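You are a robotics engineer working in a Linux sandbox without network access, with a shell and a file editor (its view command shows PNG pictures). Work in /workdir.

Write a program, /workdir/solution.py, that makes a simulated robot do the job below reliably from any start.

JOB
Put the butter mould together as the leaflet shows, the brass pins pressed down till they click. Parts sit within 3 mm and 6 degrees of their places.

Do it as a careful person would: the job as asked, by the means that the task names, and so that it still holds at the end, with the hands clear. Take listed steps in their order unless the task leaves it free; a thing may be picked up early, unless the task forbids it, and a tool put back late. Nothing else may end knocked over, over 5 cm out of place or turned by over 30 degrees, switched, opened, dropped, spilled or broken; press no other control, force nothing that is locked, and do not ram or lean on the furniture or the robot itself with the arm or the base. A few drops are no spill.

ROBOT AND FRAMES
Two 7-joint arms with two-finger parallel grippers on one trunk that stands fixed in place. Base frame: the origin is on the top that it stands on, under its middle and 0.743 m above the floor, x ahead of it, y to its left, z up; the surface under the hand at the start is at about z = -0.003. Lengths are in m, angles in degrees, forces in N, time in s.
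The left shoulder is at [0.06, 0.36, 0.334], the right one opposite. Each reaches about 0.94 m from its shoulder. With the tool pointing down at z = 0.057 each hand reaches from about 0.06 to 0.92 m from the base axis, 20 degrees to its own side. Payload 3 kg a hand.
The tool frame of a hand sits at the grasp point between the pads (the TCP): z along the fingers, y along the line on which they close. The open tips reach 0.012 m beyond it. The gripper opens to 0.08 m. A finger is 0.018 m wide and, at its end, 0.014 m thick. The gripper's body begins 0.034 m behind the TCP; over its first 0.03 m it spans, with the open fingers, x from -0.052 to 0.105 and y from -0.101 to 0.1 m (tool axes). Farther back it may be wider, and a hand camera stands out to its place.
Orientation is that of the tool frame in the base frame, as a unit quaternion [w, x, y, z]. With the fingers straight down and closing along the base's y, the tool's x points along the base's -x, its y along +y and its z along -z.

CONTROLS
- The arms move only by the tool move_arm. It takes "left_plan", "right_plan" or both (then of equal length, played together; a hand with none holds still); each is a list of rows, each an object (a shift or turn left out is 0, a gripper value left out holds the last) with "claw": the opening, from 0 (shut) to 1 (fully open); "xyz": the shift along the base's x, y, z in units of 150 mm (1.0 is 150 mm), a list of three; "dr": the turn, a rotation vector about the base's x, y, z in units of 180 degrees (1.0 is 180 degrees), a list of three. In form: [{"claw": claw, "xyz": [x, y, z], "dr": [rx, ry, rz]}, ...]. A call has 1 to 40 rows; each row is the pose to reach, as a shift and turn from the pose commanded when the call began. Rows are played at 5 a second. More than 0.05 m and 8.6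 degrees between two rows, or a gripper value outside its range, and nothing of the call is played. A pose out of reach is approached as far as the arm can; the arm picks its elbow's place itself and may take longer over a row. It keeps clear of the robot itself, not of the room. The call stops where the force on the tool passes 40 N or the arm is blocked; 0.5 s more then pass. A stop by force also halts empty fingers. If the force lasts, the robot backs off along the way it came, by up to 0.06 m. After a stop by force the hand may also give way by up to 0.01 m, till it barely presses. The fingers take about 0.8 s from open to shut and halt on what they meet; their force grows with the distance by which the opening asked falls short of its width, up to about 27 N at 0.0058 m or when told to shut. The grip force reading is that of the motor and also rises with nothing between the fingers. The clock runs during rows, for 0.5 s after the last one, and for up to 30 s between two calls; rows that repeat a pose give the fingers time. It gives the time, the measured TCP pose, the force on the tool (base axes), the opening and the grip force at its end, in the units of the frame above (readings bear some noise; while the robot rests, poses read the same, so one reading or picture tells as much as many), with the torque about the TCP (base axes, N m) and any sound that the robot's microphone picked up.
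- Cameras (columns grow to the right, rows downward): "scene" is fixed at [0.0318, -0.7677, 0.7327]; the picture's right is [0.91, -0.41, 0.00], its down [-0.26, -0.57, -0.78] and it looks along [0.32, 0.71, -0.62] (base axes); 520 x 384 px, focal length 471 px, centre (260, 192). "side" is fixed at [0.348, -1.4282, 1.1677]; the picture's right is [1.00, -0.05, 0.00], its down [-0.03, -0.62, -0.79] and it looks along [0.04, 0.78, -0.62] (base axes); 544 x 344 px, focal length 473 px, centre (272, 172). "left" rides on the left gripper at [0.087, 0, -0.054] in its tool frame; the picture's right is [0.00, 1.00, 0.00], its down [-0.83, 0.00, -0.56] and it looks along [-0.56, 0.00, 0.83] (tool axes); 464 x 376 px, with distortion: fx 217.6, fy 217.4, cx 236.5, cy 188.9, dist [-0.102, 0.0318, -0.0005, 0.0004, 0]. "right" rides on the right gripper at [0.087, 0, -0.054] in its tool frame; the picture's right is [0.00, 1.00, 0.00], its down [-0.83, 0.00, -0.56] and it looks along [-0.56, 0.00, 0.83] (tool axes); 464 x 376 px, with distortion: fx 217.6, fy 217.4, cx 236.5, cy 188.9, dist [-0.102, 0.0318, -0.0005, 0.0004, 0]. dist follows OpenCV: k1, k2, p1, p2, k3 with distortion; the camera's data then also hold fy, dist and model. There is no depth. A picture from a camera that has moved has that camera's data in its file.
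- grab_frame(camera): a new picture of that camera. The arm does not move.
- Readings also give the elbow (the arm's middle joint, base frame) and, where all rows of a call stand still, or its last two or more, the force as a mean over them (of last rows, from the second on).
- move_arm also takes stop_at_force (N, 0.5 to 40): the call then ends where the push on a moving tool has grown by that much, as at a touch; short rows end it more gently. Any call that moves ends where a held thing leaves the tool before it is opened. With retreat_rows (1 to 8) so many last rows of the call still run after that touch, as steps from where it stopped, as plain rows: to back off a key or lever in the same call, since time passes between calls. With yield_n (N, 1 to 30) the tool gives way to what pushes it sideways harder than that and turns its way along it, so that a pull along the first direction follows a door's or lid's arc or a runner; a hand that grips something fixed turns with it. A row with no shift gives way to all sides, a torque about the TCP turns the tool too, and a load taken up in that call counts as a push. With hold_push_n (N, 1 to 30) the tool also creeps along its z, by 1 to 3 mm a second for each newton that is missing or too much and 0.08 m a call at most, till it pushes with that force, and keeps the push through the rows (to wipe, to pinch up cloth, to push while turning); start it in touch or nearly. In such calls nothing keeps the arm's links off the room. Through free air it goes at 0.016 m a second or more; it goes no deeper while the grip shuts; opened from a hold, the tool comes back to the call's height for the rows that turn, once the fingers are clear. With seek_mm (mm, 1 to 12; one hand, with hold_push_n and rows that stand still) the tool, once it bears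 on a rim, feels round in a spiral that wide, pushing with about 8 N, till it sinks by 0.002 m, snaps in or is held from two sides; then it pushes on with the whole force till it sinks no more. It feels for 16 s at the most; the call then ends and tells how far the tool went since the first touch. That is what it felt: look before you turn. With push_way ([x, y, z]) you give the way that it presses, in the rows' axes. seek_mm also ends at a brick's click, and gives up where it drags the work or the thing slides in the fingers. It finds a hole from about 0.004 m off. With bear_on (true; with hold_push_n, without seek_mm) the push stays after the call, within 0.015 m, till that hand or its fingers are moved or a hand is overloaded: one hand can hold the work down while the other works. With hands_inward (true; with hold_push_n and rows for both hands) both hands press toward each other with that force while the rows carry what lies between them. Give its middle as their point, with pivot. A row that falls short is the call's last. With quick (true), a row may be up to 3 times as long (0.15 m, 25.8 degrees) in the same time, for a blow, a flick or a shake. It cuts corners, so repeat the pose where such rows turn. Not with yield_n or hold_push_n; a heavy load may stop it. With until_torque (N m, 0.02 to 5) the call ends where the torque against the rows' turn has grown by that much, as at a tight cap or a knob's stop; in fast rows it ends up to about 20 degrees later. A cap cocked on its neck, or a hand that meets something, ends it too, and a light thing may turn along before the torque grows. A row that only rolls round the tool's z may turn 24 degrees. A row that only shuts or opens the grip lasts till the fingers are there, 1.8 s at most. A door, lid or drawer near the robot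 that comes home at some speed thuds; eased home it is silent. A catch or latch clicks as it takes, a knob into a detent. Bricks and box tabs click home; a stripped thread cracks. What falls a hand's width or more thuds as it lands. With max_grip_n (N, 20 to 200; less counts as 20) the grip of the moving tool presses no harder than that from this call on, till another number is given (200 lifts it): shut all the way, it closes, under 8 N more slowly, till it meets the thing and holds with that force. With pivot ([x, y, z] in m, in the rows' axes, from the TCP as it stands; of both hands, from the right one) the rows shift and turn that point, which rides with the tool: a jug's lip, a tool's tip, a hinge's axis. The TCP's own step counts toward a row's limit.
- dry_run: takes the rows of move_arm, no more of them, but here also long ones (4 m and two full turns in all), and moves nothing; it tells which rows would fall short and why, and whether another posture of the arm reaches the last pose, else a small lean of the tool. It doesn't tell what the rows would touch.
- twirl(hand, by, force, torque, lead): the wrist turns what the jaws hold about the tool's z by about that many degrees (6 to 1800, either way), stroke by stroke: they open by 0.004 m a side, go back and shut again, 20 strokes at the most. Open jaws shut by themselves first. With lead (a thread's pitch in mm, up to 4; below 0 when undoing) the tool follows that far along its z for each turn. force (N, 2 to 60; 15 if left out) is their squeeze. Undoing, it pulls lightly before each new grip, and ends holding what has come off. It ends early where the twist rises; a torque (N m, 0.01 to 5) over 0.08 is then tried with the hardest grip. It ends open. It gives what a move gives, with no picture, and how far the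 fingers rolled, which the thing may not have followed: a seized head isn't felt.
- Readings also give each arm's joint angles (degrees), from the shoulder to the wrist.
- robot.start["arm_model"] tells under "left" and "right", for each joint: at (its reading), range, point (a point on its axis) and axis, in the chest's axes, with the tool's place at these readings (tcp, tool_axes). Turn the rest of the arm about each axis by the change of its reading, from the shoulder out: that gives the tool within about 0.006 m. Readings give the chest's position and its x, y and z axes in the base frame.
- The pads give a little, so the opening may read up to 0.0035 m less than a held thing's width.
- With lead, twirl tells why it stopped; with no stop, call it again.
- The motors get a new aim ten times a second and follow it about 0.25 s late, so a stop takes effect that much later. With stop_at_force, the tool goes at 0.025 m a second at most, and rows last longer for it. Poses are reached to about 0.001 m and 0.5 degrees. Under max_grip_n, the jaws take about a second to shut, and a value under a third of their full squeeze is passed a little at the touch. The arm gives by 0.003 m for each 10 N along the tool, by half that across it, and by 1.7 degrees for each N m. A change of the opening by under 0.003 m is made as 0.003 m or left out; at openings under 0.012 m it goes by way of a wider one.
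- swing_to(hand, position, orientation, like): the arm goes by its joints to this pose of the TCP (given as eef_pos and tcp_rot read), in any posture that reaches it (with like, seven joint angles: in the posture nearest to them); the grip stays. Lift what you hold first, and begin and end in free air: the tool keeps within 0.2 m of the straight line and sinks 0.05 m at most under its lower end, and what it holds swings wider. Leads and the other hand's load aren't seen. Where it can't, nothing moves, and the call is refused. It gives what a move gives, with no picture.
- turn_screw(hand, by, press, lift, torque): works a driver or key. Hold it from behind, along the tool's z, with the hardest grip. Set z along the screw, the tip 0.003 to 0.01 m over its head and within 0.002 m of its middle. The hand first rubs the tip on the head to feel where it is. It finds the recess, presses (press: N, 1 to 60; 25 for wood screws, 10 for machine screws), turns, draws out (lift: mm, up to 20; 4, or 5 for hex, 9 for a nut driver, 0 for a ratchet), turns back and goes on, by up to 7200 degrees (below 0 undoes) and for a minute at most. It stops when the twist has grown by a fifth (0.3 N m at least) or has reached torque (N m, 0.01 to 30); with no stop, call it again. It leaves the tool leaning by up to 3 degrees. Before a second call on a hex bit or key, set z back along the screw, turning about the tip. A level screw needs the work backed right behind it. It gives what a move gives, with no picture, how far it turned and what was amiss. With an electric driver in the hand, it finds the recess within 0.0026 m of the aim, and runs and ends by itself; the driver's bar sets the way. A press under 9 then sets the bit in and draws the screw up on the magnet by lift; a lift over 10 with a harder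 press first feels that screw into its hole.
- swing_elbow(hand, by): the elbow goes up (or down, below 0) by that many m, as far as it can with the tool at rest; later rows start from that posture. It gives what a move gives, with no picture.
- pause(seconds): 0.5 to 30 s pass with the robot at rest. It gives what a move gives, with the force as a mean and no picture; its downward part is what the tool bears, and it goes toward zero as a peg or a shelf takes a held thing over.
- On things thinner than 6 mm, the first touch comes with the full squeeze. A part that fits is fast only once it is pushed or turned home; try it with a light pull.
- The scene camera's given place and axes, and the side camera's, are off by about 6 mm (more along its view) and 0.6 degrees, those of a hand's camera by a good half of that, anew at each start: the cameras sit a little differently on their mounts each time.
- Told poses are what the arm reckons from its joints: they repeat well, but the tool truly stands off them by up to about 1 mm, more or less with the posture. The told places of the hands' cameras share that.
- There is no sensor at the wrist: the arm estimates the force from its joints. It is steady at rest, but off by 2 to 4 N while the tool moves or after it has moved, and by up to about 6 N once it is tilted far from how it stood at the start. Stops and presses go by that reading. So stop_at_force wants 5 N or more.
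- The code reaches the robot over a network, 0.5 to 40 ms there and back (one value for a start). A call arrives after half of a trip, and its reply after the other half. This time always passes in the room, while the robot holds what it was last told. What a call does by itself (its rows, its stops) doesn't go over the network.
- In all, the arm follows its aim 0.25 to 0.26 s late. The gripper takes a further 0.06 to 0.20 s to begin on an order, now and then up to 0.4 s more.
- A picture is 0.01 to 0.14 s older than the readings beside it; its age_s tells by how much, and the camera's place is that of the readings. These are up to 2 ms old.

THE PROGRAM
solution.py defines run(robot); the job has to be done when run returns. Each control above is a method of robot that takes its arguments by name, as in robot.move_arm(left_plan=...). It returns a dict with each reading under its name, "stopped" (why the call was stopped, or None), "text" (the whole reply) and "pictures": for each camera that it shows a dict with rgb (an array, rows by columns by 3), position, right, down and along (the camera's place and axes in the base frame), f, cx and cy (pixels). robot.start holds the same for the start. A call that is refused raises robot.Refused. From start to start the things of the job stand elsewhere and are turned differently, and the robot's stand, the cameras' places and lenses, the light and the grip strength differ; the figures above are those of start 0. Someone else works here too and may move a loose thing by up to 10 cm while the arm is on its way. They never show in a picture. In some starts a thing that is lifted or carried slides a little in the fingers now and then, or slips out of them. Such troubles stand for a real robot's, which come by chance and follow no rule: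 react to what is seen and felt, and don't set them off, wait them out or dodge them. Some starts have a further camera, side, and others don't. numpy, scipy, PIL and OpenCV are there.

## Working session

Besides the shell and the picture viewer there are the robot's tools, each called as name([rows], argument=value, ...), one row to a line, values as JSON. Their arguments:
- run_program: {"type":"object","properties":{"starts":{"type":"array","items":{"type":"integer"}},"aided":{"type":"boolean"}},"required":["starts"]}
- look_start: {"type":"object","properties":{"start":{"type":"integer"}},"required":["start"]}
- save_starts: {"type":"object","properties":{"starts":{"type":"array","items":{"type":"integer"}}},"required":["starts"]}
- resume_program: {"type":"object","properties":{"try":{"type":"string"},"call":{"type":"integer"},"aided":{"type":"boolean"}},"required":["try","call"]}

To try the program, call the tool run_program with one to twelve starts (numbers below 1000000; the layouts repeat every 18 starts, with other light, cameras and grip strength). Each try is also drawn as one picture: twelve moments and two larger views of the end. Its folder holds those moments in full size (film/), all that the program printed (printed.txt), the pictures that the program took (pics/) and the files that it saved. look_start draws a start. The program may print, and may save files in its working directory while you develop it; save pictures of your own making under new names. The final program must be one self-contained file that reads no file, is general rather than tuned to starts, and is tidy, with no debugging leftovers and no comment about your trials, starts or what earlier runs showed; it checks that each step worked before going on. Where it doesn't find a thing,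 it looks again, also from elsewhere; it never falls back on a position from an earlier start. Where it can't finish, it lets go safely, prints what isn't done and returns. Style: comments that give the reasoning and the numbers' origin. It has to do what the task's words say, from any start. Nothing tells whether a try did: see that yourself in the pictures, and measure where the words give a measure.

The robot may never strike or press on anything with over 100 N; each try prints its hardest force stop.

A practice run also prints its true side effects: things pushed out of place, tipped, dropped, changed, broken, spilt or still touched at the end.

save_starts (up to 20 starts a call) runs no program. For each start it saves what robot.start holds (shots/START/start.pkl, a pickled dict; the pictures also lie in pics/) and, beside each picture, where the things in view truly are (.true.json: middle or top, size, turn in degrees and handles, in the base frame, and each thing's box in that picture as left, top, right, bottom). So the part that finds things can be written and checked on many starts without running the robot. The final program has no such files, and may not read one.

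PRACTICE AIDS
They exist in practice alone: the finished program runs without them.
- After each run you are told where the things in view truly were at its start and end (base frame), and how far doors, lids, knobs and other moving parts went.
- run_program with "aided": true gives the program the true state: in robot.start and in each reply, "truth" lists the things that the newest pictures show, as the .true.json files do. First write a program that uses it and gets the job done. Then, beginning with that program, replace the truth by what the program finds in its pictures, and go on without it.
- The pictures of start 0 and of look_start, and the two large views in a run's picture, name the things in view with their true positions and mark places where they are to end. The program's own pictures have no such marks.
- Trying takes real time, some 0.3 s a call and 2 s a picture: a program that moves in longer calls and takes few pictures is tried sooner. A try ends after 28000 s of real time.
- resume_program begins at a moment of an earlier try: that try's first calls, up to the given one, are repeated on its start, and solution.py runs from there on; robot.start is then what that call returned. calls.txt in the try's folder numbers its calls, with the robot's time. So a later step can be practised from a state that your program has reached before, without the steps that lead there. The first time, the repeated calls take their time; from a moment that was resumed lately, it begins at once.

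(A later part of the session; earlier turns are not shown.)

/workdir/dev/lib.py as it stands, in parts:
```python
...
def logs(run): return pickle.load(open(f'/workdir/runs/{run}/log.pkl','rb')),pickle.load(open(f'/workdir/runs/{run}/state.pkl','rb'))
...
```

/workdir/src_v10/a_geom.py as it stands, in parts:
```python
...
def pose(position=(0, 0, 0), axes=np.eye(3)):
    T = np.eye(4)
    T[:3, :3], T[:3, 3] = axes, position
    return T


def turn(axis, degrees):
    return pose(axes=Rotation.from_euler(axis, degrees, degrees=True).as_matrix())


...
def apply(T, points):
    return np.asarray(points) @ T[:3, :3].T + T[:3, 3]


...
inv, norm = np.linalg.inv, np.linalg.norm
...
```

run_program(starts=[155,156,157,158,159,160,161,165], aided=false)

```text
start 155: the program ran to its end; ended at 913 s after 597 calls; force stops 0; side effects: none; picture: runs/038_start155/film.png
truly, at the start (base frame, m): butter mould base middle [0.258, -0.27, 0.003], turned -169.0 degrees; carved print block middle [0.243, -0.387, 0.003], turned -177.0 degrees; grooved side middle [0.241, -0.049, 0.032], turned 31.0 degrees; end piece middle [0.229, 0.15, 0.036], turned -95.0 degrees; wooden yoke middle [0.311, -0.635, 0.01], turned 45.0 degrees; grooved side middle [0.275, -0.106, 0.032], turned 31.0 degrees; end piece middle [0.224, 0.094, 0.036], turned -95.0 degrees; wooden yoke middle [0.439, -0.736, 0.01], turned 8.0 degrees; butter presser middle [0.427, -0.449, 0.032], turned -157.0 degrees; brass pin middle [0.319, 0.142, 0.051], turned -95.0 degrees; brass pin middle [0.314, 0.086, 0.051], turned -95.0 degrees; leaflet middle [0.621, -0.12, 0.125], turned -81.0 degrees; long drainer middle [0.258, -0.077, 0.002], turned -59.0 degrees; short drainer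 middle [0.267, 0.118, 0.007], turned -95.0 degrees
truly, at the end (base frame, m): butter mould base middle [0.295, -0.263, 0.003], turned 167.0 degrees; carved print block middle [0.295, -0.264, 0.02], turned 167.0 degrees; grooved side middle [0.288, -0.296, 0.038], turned -13.0 degrees; end piece middle [0.354, -0.277, 0.042], turned -13.0 degrees; wooden yoke middle [0.372, -0.281, 0.068], turned 167.0 degrees; grooved side middle [0.303, -0.231, 0.038], turned 167.0 degrees; end piece middle [0.237, -0.25, 0.042], turned 167.0 degrees; wooden yoke middle [0.22, -0.247, 0.068], turned 167.0 degrees; butter presser middle [0.296, -0.263, 0.07], turned 168.0 degrees; brass pin middle [0.372, -0.281, 0.053], turned -133.0 degrees; brass pin middle [0.219, -0.246, 0.053], turned -73.0 degrees
Setback: the print block slipped out of the fingers.
Setback: the print block slipped out of the fingers.
Setback: the yoke slipped out of the fingers.
Setback: the yoke slipped out of the fingers.
Setback: the yoke slipped out of the fingers.
The butter mould is put together.

start 156: the program ran to its end; ended at 665 s after 437 calls; force stops 0; side effects: none; picture: runs/038_start156/film.png
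truly, at the start (base frame, m): butter mould base middle [0.291, -0.032, 0.003], turned 33.0 degrees; carved print block middle [0.417, -0.079, 0.003], turned -142.0 degrees; grooved side middle [0.161, 0.094, 0.032], turned 32.0 degrees; end piece middle [0.156, 0.254, 0.036], turned -39.0 degrees; wooden yoke middle [0.63, -0.427, 0.01], turned 41.0 degrees; grooved side middle [0.196, 0.038, 0.032], turned 32.0 degrees; end piece middle [0.199, 0.219, 0.036], turned -39.0 degrees; wooden yoke middle [0.463, -0.518, 0.01], turned -82.0 degrees; butter presser middle [0.489, -0.289, 0.032], turned 46.0 degrees; brass pin middle [0.212, 0.324, 0.051], turned -39.0 degrees; brass pin middle [0.255, 0.289, 0.051], turned -39.0 degrees; leaflet middle [0.534, 0.083, 0.125], turned -58.0 degrees; short drainer middle [0.202, 0.268, 0.007], turned -39.0 degrees
truly, at the end (base frame, m): butter mould base middle [0.292, -0.033, 0.003], turned 34.0 degrees; carved print block middle [0.291, -0.033, 0.019], turned 34.0 degrees; grooved side middle [0.31, -0.06, 0.038], turned 34.0 degrees; end piece middle [0.241, -0.066, 0.042], turned 34.0 degrees; wooden yoke middle [0.357, 0.012, 0.068], turned 34.0 degrees; grooved side middle [0.273, -0.005, 0.038], turned -146.0 degrees; end piece middle [0.342, 0.001, 0.042], turned 34.0 degrees; wooden yoke middle [0.228, -0.076, 0.068], turned 34.0 degrees; butter presser middle [0.292, -0.032, 0.07], turned 34.0 degrees; brass pin middle [0.227, -0.076, 0.053], turned 33.0 degrees; brass pin middle [0.357, 0.011, 0.053], turned 94.0 degrees
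The butter mould is put together.

start 157: the program ran to its end; ended at 611 s after 389 calls; force stops 0; side effects: none; picture: runs/038_start157/film.png
truly, at the start (base frame, m): butter mould base middle [0.264, 0.163, 0.007], turned -4.0 degrees; carved print block middle [0.396, -0.07, 0.007], turned 108.0 degrees; grooved side middle [0.476, 0.336, 0.036], turned -19.0 degrees; end piece middle [0.362, 0.512, 0.04], turned -105.0 degrees; wooden yoke middle [0.183, 0.012, 0.014], turned 94.0 degrees; grooved side middle [0.454, 0.274, 0.036], turned -19.0 degrees; end piece middle [0.347, 0.458, 0.04], turned -105.0 degrees; wooden yoke middle [0.315, -0.27, 0.014], turned 124.0 degrees; butter presser middle [0.483, 0.077, 0.036], turned 87.0 degrees; brass pin middle [0.449, 0.489, 0.055], turned -105.0 degrees; brass pin middle [0.434, 0.435, 0.055], turned -105.0 degrees; leaflet middle [0.672, 0.08, 0.129], turned -99.0 degrees; short drainer middle [0.393, 0.475, 0.011], turned -105.0 degrees; long drainer middle [0.465, 0.305, 0.006], turned -109.0 degrees
truly, at the end (base frame, m): butter mould base middle [0.263, 0.164, 0.007], turned -3.0 degrees; carved print block middle [0.263, 0.164, 0.023], turned 177.0 degrees; grooved side middle [0.261, 0.131, 0.042], turned -4.0 degrees; end piece middle [0.323, 0.16, 0.046], turned 176.0 degrees; wooden yoke middle [0.343, 0.158, 0.072], turned -4.0 degrees; grooved side middle [0.265, 0.197, 0.042], turned 176.0 degrees; end piece middle [0.202, 0.167, 0.046], turned 176.0 degrees; wooden yoke middle [0.186, 0.169, 0.072], turned 176.0 degrees; butter presser middle [0.263, 0.163, 0.074], turned -4.0 degrees; brass pin middle [0.342, 0.159, 0.058], turned -34.0 degrees; brass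 pin middle [0.186, 0.169, 0.058], turned 26.0 degrees
The butter mould is put together.

start 158: the program ran to its end; ended at 657 s after 431 calls; force stops 0; side effects: none; picture: runs/038_start158/film.png
truly, at the start (base frame, m): butter mould base middle [0.251, -0.305, 0.005], turned 157.0 degrees; carved print block middle [0.435, -0.293, 0.005], turned 101.0 degrees; grooved side middle [0.422, -0.006, 0.034], turned 6.0 degrees; end piece middle [0.286, 0.129, 0.038], turned -91.0 degrees; wooden yoke middle [0.43, -0.433, 0.012], turned -165.0 degrees; grooved side middle [0.429, -0.071, 0.034], turned 6.0 degrees; end piece middle [0.285, 0.073, 0.038], turned -91.0 degrees; wooden yoke middle [0.525, -0.525, 0.012], turned 89.0 degrees; butter presser middle [0.348, -0.537, 0.034], turned -131.0 degrees; brass pin middle [0.376, 0.127, 0.053], turned -91.0 degrees; brass pin middle [0.375, 0.071, 0.053], turned -91.0 degrees; leaflet middle [0.677, -0.208, 0.127], turned -80.0 degrees; long drainer middle [0.426, -0.039, 0.004], turned -84.0 degrees; short drainer middle [0.326, 0.1, 0.009], turned -91.0 degrees
truly, at the end (base frame, m): butter mould base middle [0.251, -0.305, 0.005], turned 157.0 degrees; carved print block middle [0.252, -0.306, 0.022], turned -23.0 degrees; grooved side middle [0.239, -0.336, 0.04], turned -23.0 degrees; end piece middle [0.196, -0.282, 0.044], turned -23.0 degrees; wooden yoke middle [0.181, -0.276, 0.07], turned 157.0 degrees; grooved side middle [0.265, -0.275, 0.04], turned 157.0 degrees; end piece middle [0.307, -0.329, 0.044], turned 157.0 degrees; wooden yoke middle [0.323, -0.336, 0.07], turned 157.0 degrees; butter presser middle [0.251, -0.306, 0.072], turned -23.0 degrees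; brass pin middle [0.18, -0.276, 0.055], turned -24.0 degrees; brass pin middle [0.323, -0.336, 0.055], turned 67.0 degrees
The butter mould is put together.

start 159: the program ran to its end; ended at 651 s after 439 calls; force stops 0; side effects: none; picture: runs/038_start159/film.png
truly, at the start (base frame, m): butter mould base middle [0.372, 0.267, 0.002], turned -172.0 degrees; carved print block middle [0.294, 0.111, 0.001], turned -90.0 degrees; grooved side middle [0.332, 0.484, 0.031], turned -12.0 degrees; end piece middle [0.375, 0.664, 0.035], turned -125.0 degrees; wooden yoke middle [0.149, -0.149, 0.009], turned 179.0 degrees; grooved side middle [0.318, 0.42, 0.031], turned -12.0 degrees; end piece middle [0.343, 0.618, 0.035], turned -125.0 degrees; wooden yoke middle [0.244, -0.009, 0.009], turned -11.0 degrees; butter presser middle [0.37, -0.02, 0.031], turned -180.0 degrees; brass pin middle [0.449, 0.612, 0.049], turned -125.0 degrees; brass pin middle [0.416, 0.566, 0.049], turned -125.0 degrees; short drainer middle [0.392, 0.618, 0.006], turned -125.0 degrees; leaflet middle [0.598, 0.21, 0.123], turned -99.0 degrees; long drainer middle [0.325, 0.452, 0.001], turned -102.0 degrees
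truly, at the end (base frame, m): butter mould base middle [0.374, 0.269, 0.002], turned -171.0 degrees; carved print block middle [0.374, 0.269, 0.018], turned 8.0 degrees; grooved side middle [0.379, 0.236, 0.037], turned 8.0 degrees; end piece middle [0.435, 0.278, 0.041], turned -172.0 degrees; wooden yoke middle [0.297, 0.258, 0.067], turned 9.0 degrees; grooved side middle [0.369, 0.301, 0.037], turned -171.0 degrees; end piece middle [0.314, 0.26, 0.041], turned -171.0 degrees; wooden yoke middle [0.453, 0.28, 0.067], turned 9.0 degrees; butter presser middle [0.375, 0.269, 0.069], turned -172.0 degrees; brass pin middle [0.452, 0.281, 0.053], turned 8.0 degrees; brass pin middle [0.297, 0.257, 0.051], turned -172.0 degrees
The butter mould is put together.

start 160: the program ran to its end; ended at 640 s after 429 calls; force stops 0; side effects: none; picture: runs/038_start160/film.png
truly, at the start (base frame, m): butter mould base middle [0.223, 0.225, 0.001], turned 77.0 degrees; carved print block middle [0.275, -0.021, 0.001], turned -96.0 degrees; grooved side middle [0.355, 0.462, 0.03], turned 1.0 degrees; end piece middle [0.179, 0.61, 0.034], turned -76.0 degrees; wooden yoke middle [0.458, -0.049, 0.008], turned -136.0 degrees; grooved side middle [0.356, 0.396, 0.03], turned 1.0 degrees; end piece middle [0.192, 0.556, 0.034], turned -76.0 degrees; wooden yoke middle [0.265, -0.169, 0.008], turned 48.0 degrees; butter presser middle [0.409, 0.201, 0.03], turned 56.0 degrees; brass pin middle [0.266, 0.632, 0.049], turned -76.0 degrees; brass pin middle [0.28, 0.578, 0.049], turned -76.0 degrees; long drainer middle [0.356, 0.429, 0.0], turned -89.0 degrees; short drainer middle [0.224, 0.593, 0.005], turned -76.0 degrees; leaflet middle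 [0.598, 0.303, 0.123], turned -88.0 degrees
truly, at the end (base frame, m): butter mould base middle [0.223, 0.227, 0.001], turned 77.0 degrees; carved print block middle [0.224, 0.227, 0.017], turned -103.0 degrees; grooved side middle [0.192, 0.235, 0.036], turned -103.0 degrees; end piece middle [0.21, 0.168, 0.04], turned -103.0 degrees; wooden yoke middle [0.205, 0.152, 0.066], turned 77.0 degrees; grooved side middle [0.256, 0.22, 0.036], turned 77.0 degrees; end piece middle [0.237, 0.287, 0.04], turned -103.0 degrees; wooden yoke middle [0.241, 0.305, 0.066], turned 77.0 degrees; butter presser middle [0.223, 0.228, 0.068], turned 77.0 degrees; brass pin middle [0.241, 0.304, 0.051], turned -134.0 degrees; brass pin middle [0.205, 0.151, 0.051], turned -163.0 degrees
The butter mould is put together.

start 161: the program ran to its end; ended at 785 s after 536 calls; force stops 0; side effects: none; picture: runs/038_start161/film.png
truly, at the start (base frame, m): butter mould base middle [0.256, 0.227, 0.001], turned 131.0 degrees; carved print block middle [0.269, 0.009, 0.001], turned -73.0 degrees; grooved side middle [0.341, 0.469, 0.03], turned -14.0 degrees; end piece middle [0.293, 0.627, 0.034], turned -99.0 degrees; wooden yoke middle [0.37, -0.246, 0.008], turned 125.0 degrees; grooved side middle [0.325, 0.405, 0.03], turned -14.0 degrees; end piece middle [0.284, 0.572, 0.034], turned -99.0 degrees; wooden yoke middle [0.442, 0.012, 0.008], turned 1.0 degrees; butter presser middle [0.457, 0.187, 0.03], turned -29.0 degrees; brass pin middle [0.382, 0.612, 0.049], turned -99.0 degrees; brass pin middle [0.372, 0.557, 0.049], turned -99.0 degrees; leaflet middle [0.653, 0.173, 0.123], turned -97.0 degrees; long drainer middle [0.333,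 0.437, 0.0], turned -104.0 degrees; short drainer middle [0.328, 0.593, 0.005], turned -99.0 degrees
truly, at the end (base frame, m): butter mould base middle [0.296, 0.233, 0.001], turned 108.0 degrees; carved print block middle [0.296, 0.233, 0.017], turned -72.0 degrees; grooved side middle [0.327, 0.244, 0.036], turned 108.0 degrees; end piece middle [0.315, 0.176, 0.04], turned -72.0 degrees; wooden yoke middle [0.272, 0.308, 0.066], turned 108.0 degrees; grooved side middle [0.264, 0.223, 0.036], turned -72.0 degrees; end piece middle [0.277, 0.291, 0.04], turned -72.0 degrees; wooden yoke middle [0.321, 0.159, 0.066], turned -72.0 degrees; butter presser middle [0.296, 0.234, 0.068], turned -72.0 degrees; brass pin middle [0.272, 0.308, 0.051], turned -161.0 degrees; brass pin middle [0.32, 0.159, 0.052], turned -156.0 degrees
Setback: the print block slipped out of the fingers.
Setback: the grooved side slipped out of the fingers.
The butter mould is put together.

start 165: the program ran to its end; ended at 632 s after 435 calls; force stops 0; side effects: none; picture: runs/038_start165/film.png
truly, at the start (base frame, m): butter mould base middle [0.275, 0.206, 0.007], turned -63.0 degrees; carved print block middle [0.389, -0.039, 0.007], turned 164.0 degrees; grooved side middle [0.379, 0.454, 0.036], turned -8.0 degrees; end piece middle [0.475, 0.591, 0.04], turned -81.0 degrees; wooden yoke middle [0.312, -0.152, 0.014], turned -107.0 degrees; grooved side middle [0.369, 0.388, 0.036], turned -8.0 degrees; end piece middle [0.483, 0.536, 0.04], turned -81.0 degrees; wooden yoke middle [0.427, 0.071, 0.014], turned -37.0 degrees; butter presser middle [0.473, 0.231, 0.036], turned -137.0 degrees; brass pin middle [0.564, 0.605, 0.055], turned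 -81.0 degrees; brass pin middle [0.572, 0.55, 0.055], turned -81.0 degrees; long drainer middle [0.374, 0.421, 0.006], turned -98.0 degrees; short drainer middle [0.518, 0.57, 0.011], turned -81.0 degrees; leaflet middle [0.68, 0.161, 0.129], turned -97.0 degrees
truly, at the end (base frame, m): butter mould base middle [0.275, 0.207, 0.007], turned -63.0 degrees; carved print block middle [0.275, 0.207, 0.023], turned 117.0 degrees; grooved side middle [0.246, 0.192, 0.042], turned -63.0 degrees; end piece middle [0.303, 0.153, 0.046], turned 117.0 degrees; wooden yoke middle [0.241, 0.277, 0.072], turned -63.0 degrees; grooved side middle [0.304, 0.222, 0.042], turned 117.0 degrees; end piece middle [0.248, 0.261, 0.046], turned 117.0 degrees; wooden yoke middle [0.31, 0.138, 0.072], turned -63.0 degrees; butter presser middle [0.275, 0.207, 0.074], turned -63.0 degrees; brass pin middle [0.31, 0.137, 0.058], turned -158.0 degrees; brass pin middle [0.241, 0.276, 0.057], turned -124.0 degrees
The butter mould is put together.
```

```bash
cd /workdir && python - <<'E'
import cv2,glob,numpy as np
rows=[]
for r in ('148','152'):
    fs=sorted(glob.glob(f'runs/037_start{r}/pics/*.png'),key=lambda f:int(f.split('/')[-1].split('_')[0]))
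    ims=[]
    for f in (fs[-6],fs[-3],fs[-1]):
        im=cv2.imread(f);cv2.putText(im,r+' '+f.split('/')[-1][:-4],(2,14),0,0.5,(0,255,255),1);ims.append(im)
    rows.append(np.hstack(ims))
cv2.imwrite('dev/a.png',np.vstack(rows))
E
```

```text
(no output)
```

View /workdir/dev/a.png

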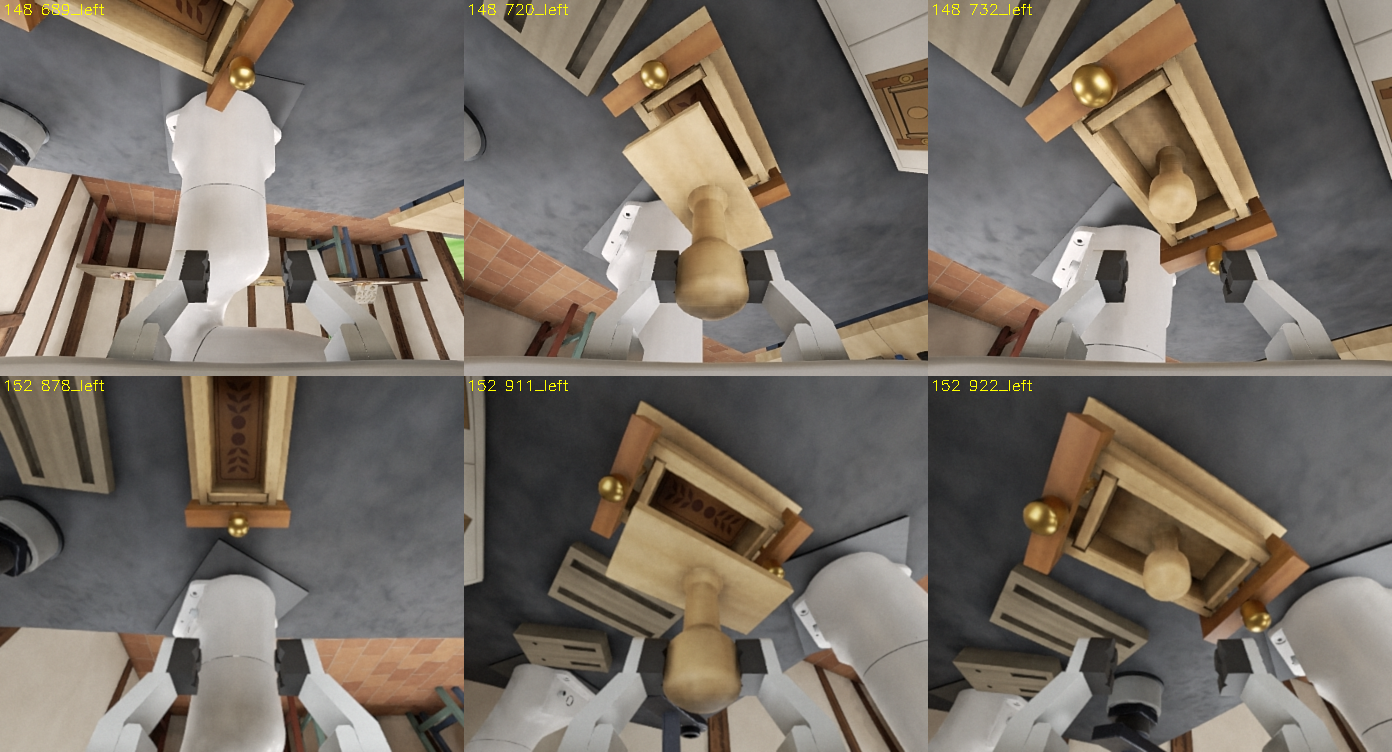

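```bash
cd /workdir && python - <<'E' | python dev/chk.py
names=['butter mould base','carved print block','grooved side','end piece','wooden yoke','grooved side','end piece','wooden yoke','butter presser','brass pin','brass pin']
D='''144 229 -105 8 -169|229 -105 24 11|223 -73 43 -169|289 -94 47 11|307 -90 73 -169|236 -137 43 11|170 -117 47 -169|153 -121 73 -169|230 -106 75 -169|307 -90 58 101|153 -120 58 11
145 272 -163 3 33|272 -163 19 -147|254 -135 38 -147|221 -196 42 33|339 -119 68 -147|290 -190 38 33|323 -130 42 -147|207 -206 68 -147|273 -162 70 33|338 -119 53 124|207 -206 53 34
146 381 -52 6 -139|381 -52 22 41|402 -77 41 40|427 -12 45 -139|323 -103 71 -139|360 -27 41 -139|335 -91 45 -139|440 0 71 41|381 -51 73 41|322 -103 56 -140|440 -1 56 101
148 243 -274 9 -108||211 -264 44 -107|224 -332 48 -107|267 -200 74 73|275 -284 44 72|261 -217 48 72|220 -348 74 72|242 -274 76 72|220 -348 59 -46|266 -200 59 -137
150 233 -233 4 7|233 -233 20 -173|230 -200 39 -174|174 -240 43 -174|311 -225 69 -174|237 -266 39 6|294 -226 43 7|157 -242 69 -174|233 -233 71 -173|156 -242 54 7|310 -224 54 -84
151 309 -296 2 70|309 -296 18 -110|279 -284 37 -110|289 -352 41 70|284 -369 67 -110|341 -307 37 70|331 -239 41 -110|337 -223 67 -110|310 -297 69 -110|284 -369 52 40|337 -223 52 70
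152 293 -204 5 -146|293 -204 21 -146|275 -177 40 34|243 -238 44 -147|360 -159 70 34|312 -232 40 34|344 -170 44 -146|230 -247 70 -146|295 -203 72 35|229 -247 55 32|359 -160 55 -116
153 191 -177 8 -176|191 -177 24 -176|188 -144 43 -176|251 -172 47 4|269 -172 73 -176|193 -210 43 4|130 -182 47 -175|113 -183 73 4|191 -176 75 -176|269 -172 57 64|113 -183 58 154
154 201 212 5 -177|202 212 22 -177|200 245 40 -177|262 215 44 3|124 208 70 -177|204 179 40 3|141 208 44 3|279 217 70 -177|201 213 72 -177|279 217 56 -177|124 208 55 155
155 295 -263 3 167|295 -264 20 167|288 -296 38 -13|354 -277 42 -13|372 -281 68 167|303 -231 38 167|237 -250 42 167|220 -247 68 167|296 -263 70 168|372 -281 53 -133|219 -246 53 -73
156 292 -33 3 34|291 -33 19 34|310 -60 38 34|241 -66 42 34|357 12 68 34|273 -5 38 -146|342 1 42 34|228 -76 68 34|292 -32 70 34|227 -76 53 33|357 11 53 94
157 263 164 7 -3|263 164 23 177|261 131 42 -4|323 160 46 176|343 158 72 -4|265 197 42 176|202 167 46 176|186 169 72 176|263 163 74 -4|342 159 58 -34|186 169 58 26
158 251 -305 5 157|252 -306 22 -23|239 -336 40 -23|196 -282 44 -23|181 -276 70 157|265 -275 40 157|307 -329 44 157|323 -336 70 157|251 -306 72 -23|180 -276 55 -24|323 -336 55 67
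159 374 269 2 -171|374 269 18 8|379 236 37 8|435 278 41 -172|297 258 67 9|369 301 37 -171|314 260 41 -171|453 280 67 9|375 269 69 -172|452 281 53 8|297 257 51 -172
160 223 227 1 77|224 227 17 -103|192 235 36 -103|210 168 40 -103|205 152 66 77|256 220 36 77|237 287 40 -103|241 305 66 77|223 228 68 77|241 304 51 -134|205 151 51 -163
161 296 233 1 108|296 233 17 -72|327 244 36 108|315 176 40 -72|272 308 66 108|264 223 36 -72|277 291 40 -72|321 159 66 -72|296 234 68 -72|272 308 51 -161|320 159 52 -156
165 275 207 7 -63|275 207 23 117|246 192 42 -63|303 153 46 117|241 277 72 -63|304 222 42 117|248 261 46 117|310 138 72 -63|275 207 74 -63|310 137 58 -158|241 276 57 -124'''
for l in D.split('\n'):
    s,r=l.split(' ',1);o=[]
    for n,v in zip(names,r.split('|')):
        if v:
            v=list(map(float,v.split()));o.append(f'{n} middle {[x/1000 for x in v[:3]]}, turned {v[3]} degrees')
    print(s+': '+'; '.join(o))
E
grep -c slipped runs/03[78]_*/printed.txt | grep -v ':0'; cmp solution.py runs/038_start165/solution.py && cmp solution.py runs/037_start144/solution.py && echo "solution.py is the tried file"
```

```text
144 10 parts; worst 1.4 mm, 0 deg; pins proud by [0, 0]
145 10 parts; worst 2.2 mm, 0 deg; pins proud by [0, 0]
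146 10 parts; worst 1.0 mm, 1 deg; pins proud by [0, 0]
148 9 parts; worst 1.1 mm, 1 deg; pins proud by [0, 0]
150 10 parts; worst 1.6 mm, 1 deg; pins proud by [0, 0]
151 10 parts; worst 1.7 mm, 0 deg; pins proud by [0, 0]
152 10 parts; worst 2.7 mm, 180 deg; pins proud by [0, 0]
153 10 parts; worst 1.1 mm, 1 deg; pins proud by [-1, 0]
154 10 parts; worst 1.4 mm, 0 deg; pins proud by [1, 0]
155 10 parts; worst 1.8 mm, 1 deg; pins proud by [0, 0]
156 10 parts; worst 1.4 mm, 0 deg; pins proud by [0, 0]
157 10 parts; worst 2.8 mm, 1 deg; pins proud by [1, 1]
158 10 parts; worst 2.3 mm, 0 deg; pins proud by [0, 0]
159 10 parts; worst 2.3 mm, 1 deg; pins proud by [1, -1]
160 10 parts; worst 2.0 mm, 0 deg; pins proud by [0, 0]
161 10 parts; worst 1.0 mm, 0 deg; pins proud by [0, 1]
165 10 parts; worst 1.5 mm, 0 deg; pins proud by [1, 0]
runs/037_start148/printed.txt:2
runs/037_start152/printed.txt:4
runs/038_start155/printed.txt:5
runs/038_start161/printed.txt:2
solution.py is the tried file
```

```bash
cd /workdir/dev && cat > t91.py <<'E'
from lib import *
import glob
from multiprocessing import Pool
seats={'carved print block':([(0,0)],16.25),'grooved side':([(0,-33),(0,33)],35),'end piece':([(60.5,0),(-60.5,0)],39),'wooden yoke':([(78,0),(-78,0)],65),'brass pin':([(78,0),(-78,0)],50),'butter presser':([(0,0)],67)}
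def one(r):
    try:
        L,S=logs(r);tr=[o['truth'] for n,k,o in L if isinstance(o,dict) and o.get('truth')][-1]
        b=[t for t in tr if 'base' in t['name']][0];B=inv(pose(b['centre'])@turn('z',b['yaw']))
        return [(t['name'],r,min((apply(B,t['centre'])*1e3-(*q,seats[t['name']][1]) for q in seats[t['name']][0]),key=norm)) for t in tr if t['name'] in seats]
    except Exception as e: return []
    finally: logs.cache_clear()
rs=[p.split('/')[-2] for p in sorted(glob.glob('/workdir/runs/03[1-6]*/state.pkl'))]
with Pool(4) as p: R=sum(p.map(one,rs),[])
print(len(rs),'runs')
for n in seats:
    e=sorted([x for x in R if x[0]==n],key=lambda x:-norm(x[2]));print(n,len(e),'median %.1f'%np.median([norm(x[2]) for x in e]),'worst',[round(float(norm(x[2])),1) for x in e[:4]],e[0][2].round(1))
E
python t91.py
```

```text
25 runs
carved print block 25 median 0.2 worst [1.4, 1.3, 1.0, 1.0] [-1.3  0.5 -0.2]
grooved side 50 median 0.6 worst [1.3, 1.3, 1.2, 1.2] [-1.3 -0.1  0. ]
end piece 50 median 0.8 worst [2.0, 1.7, 1.4, 1.4] [-0.3 -2.  -0. ]
wooden yoke 50 median 1.2 worst [2.3, 2.3, 2.2, 2.1] [-2.2  0.7  0. ]
brass pin 50 median 1.1 worst [2.2, 1.9, 1.9, 1.8] [0.4 1.9 1. ]
butter presser 25 median 1.0 worst [2.2, 2.2, 1.4, 1.4] [-1.7 -1.4 -0. ]
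```

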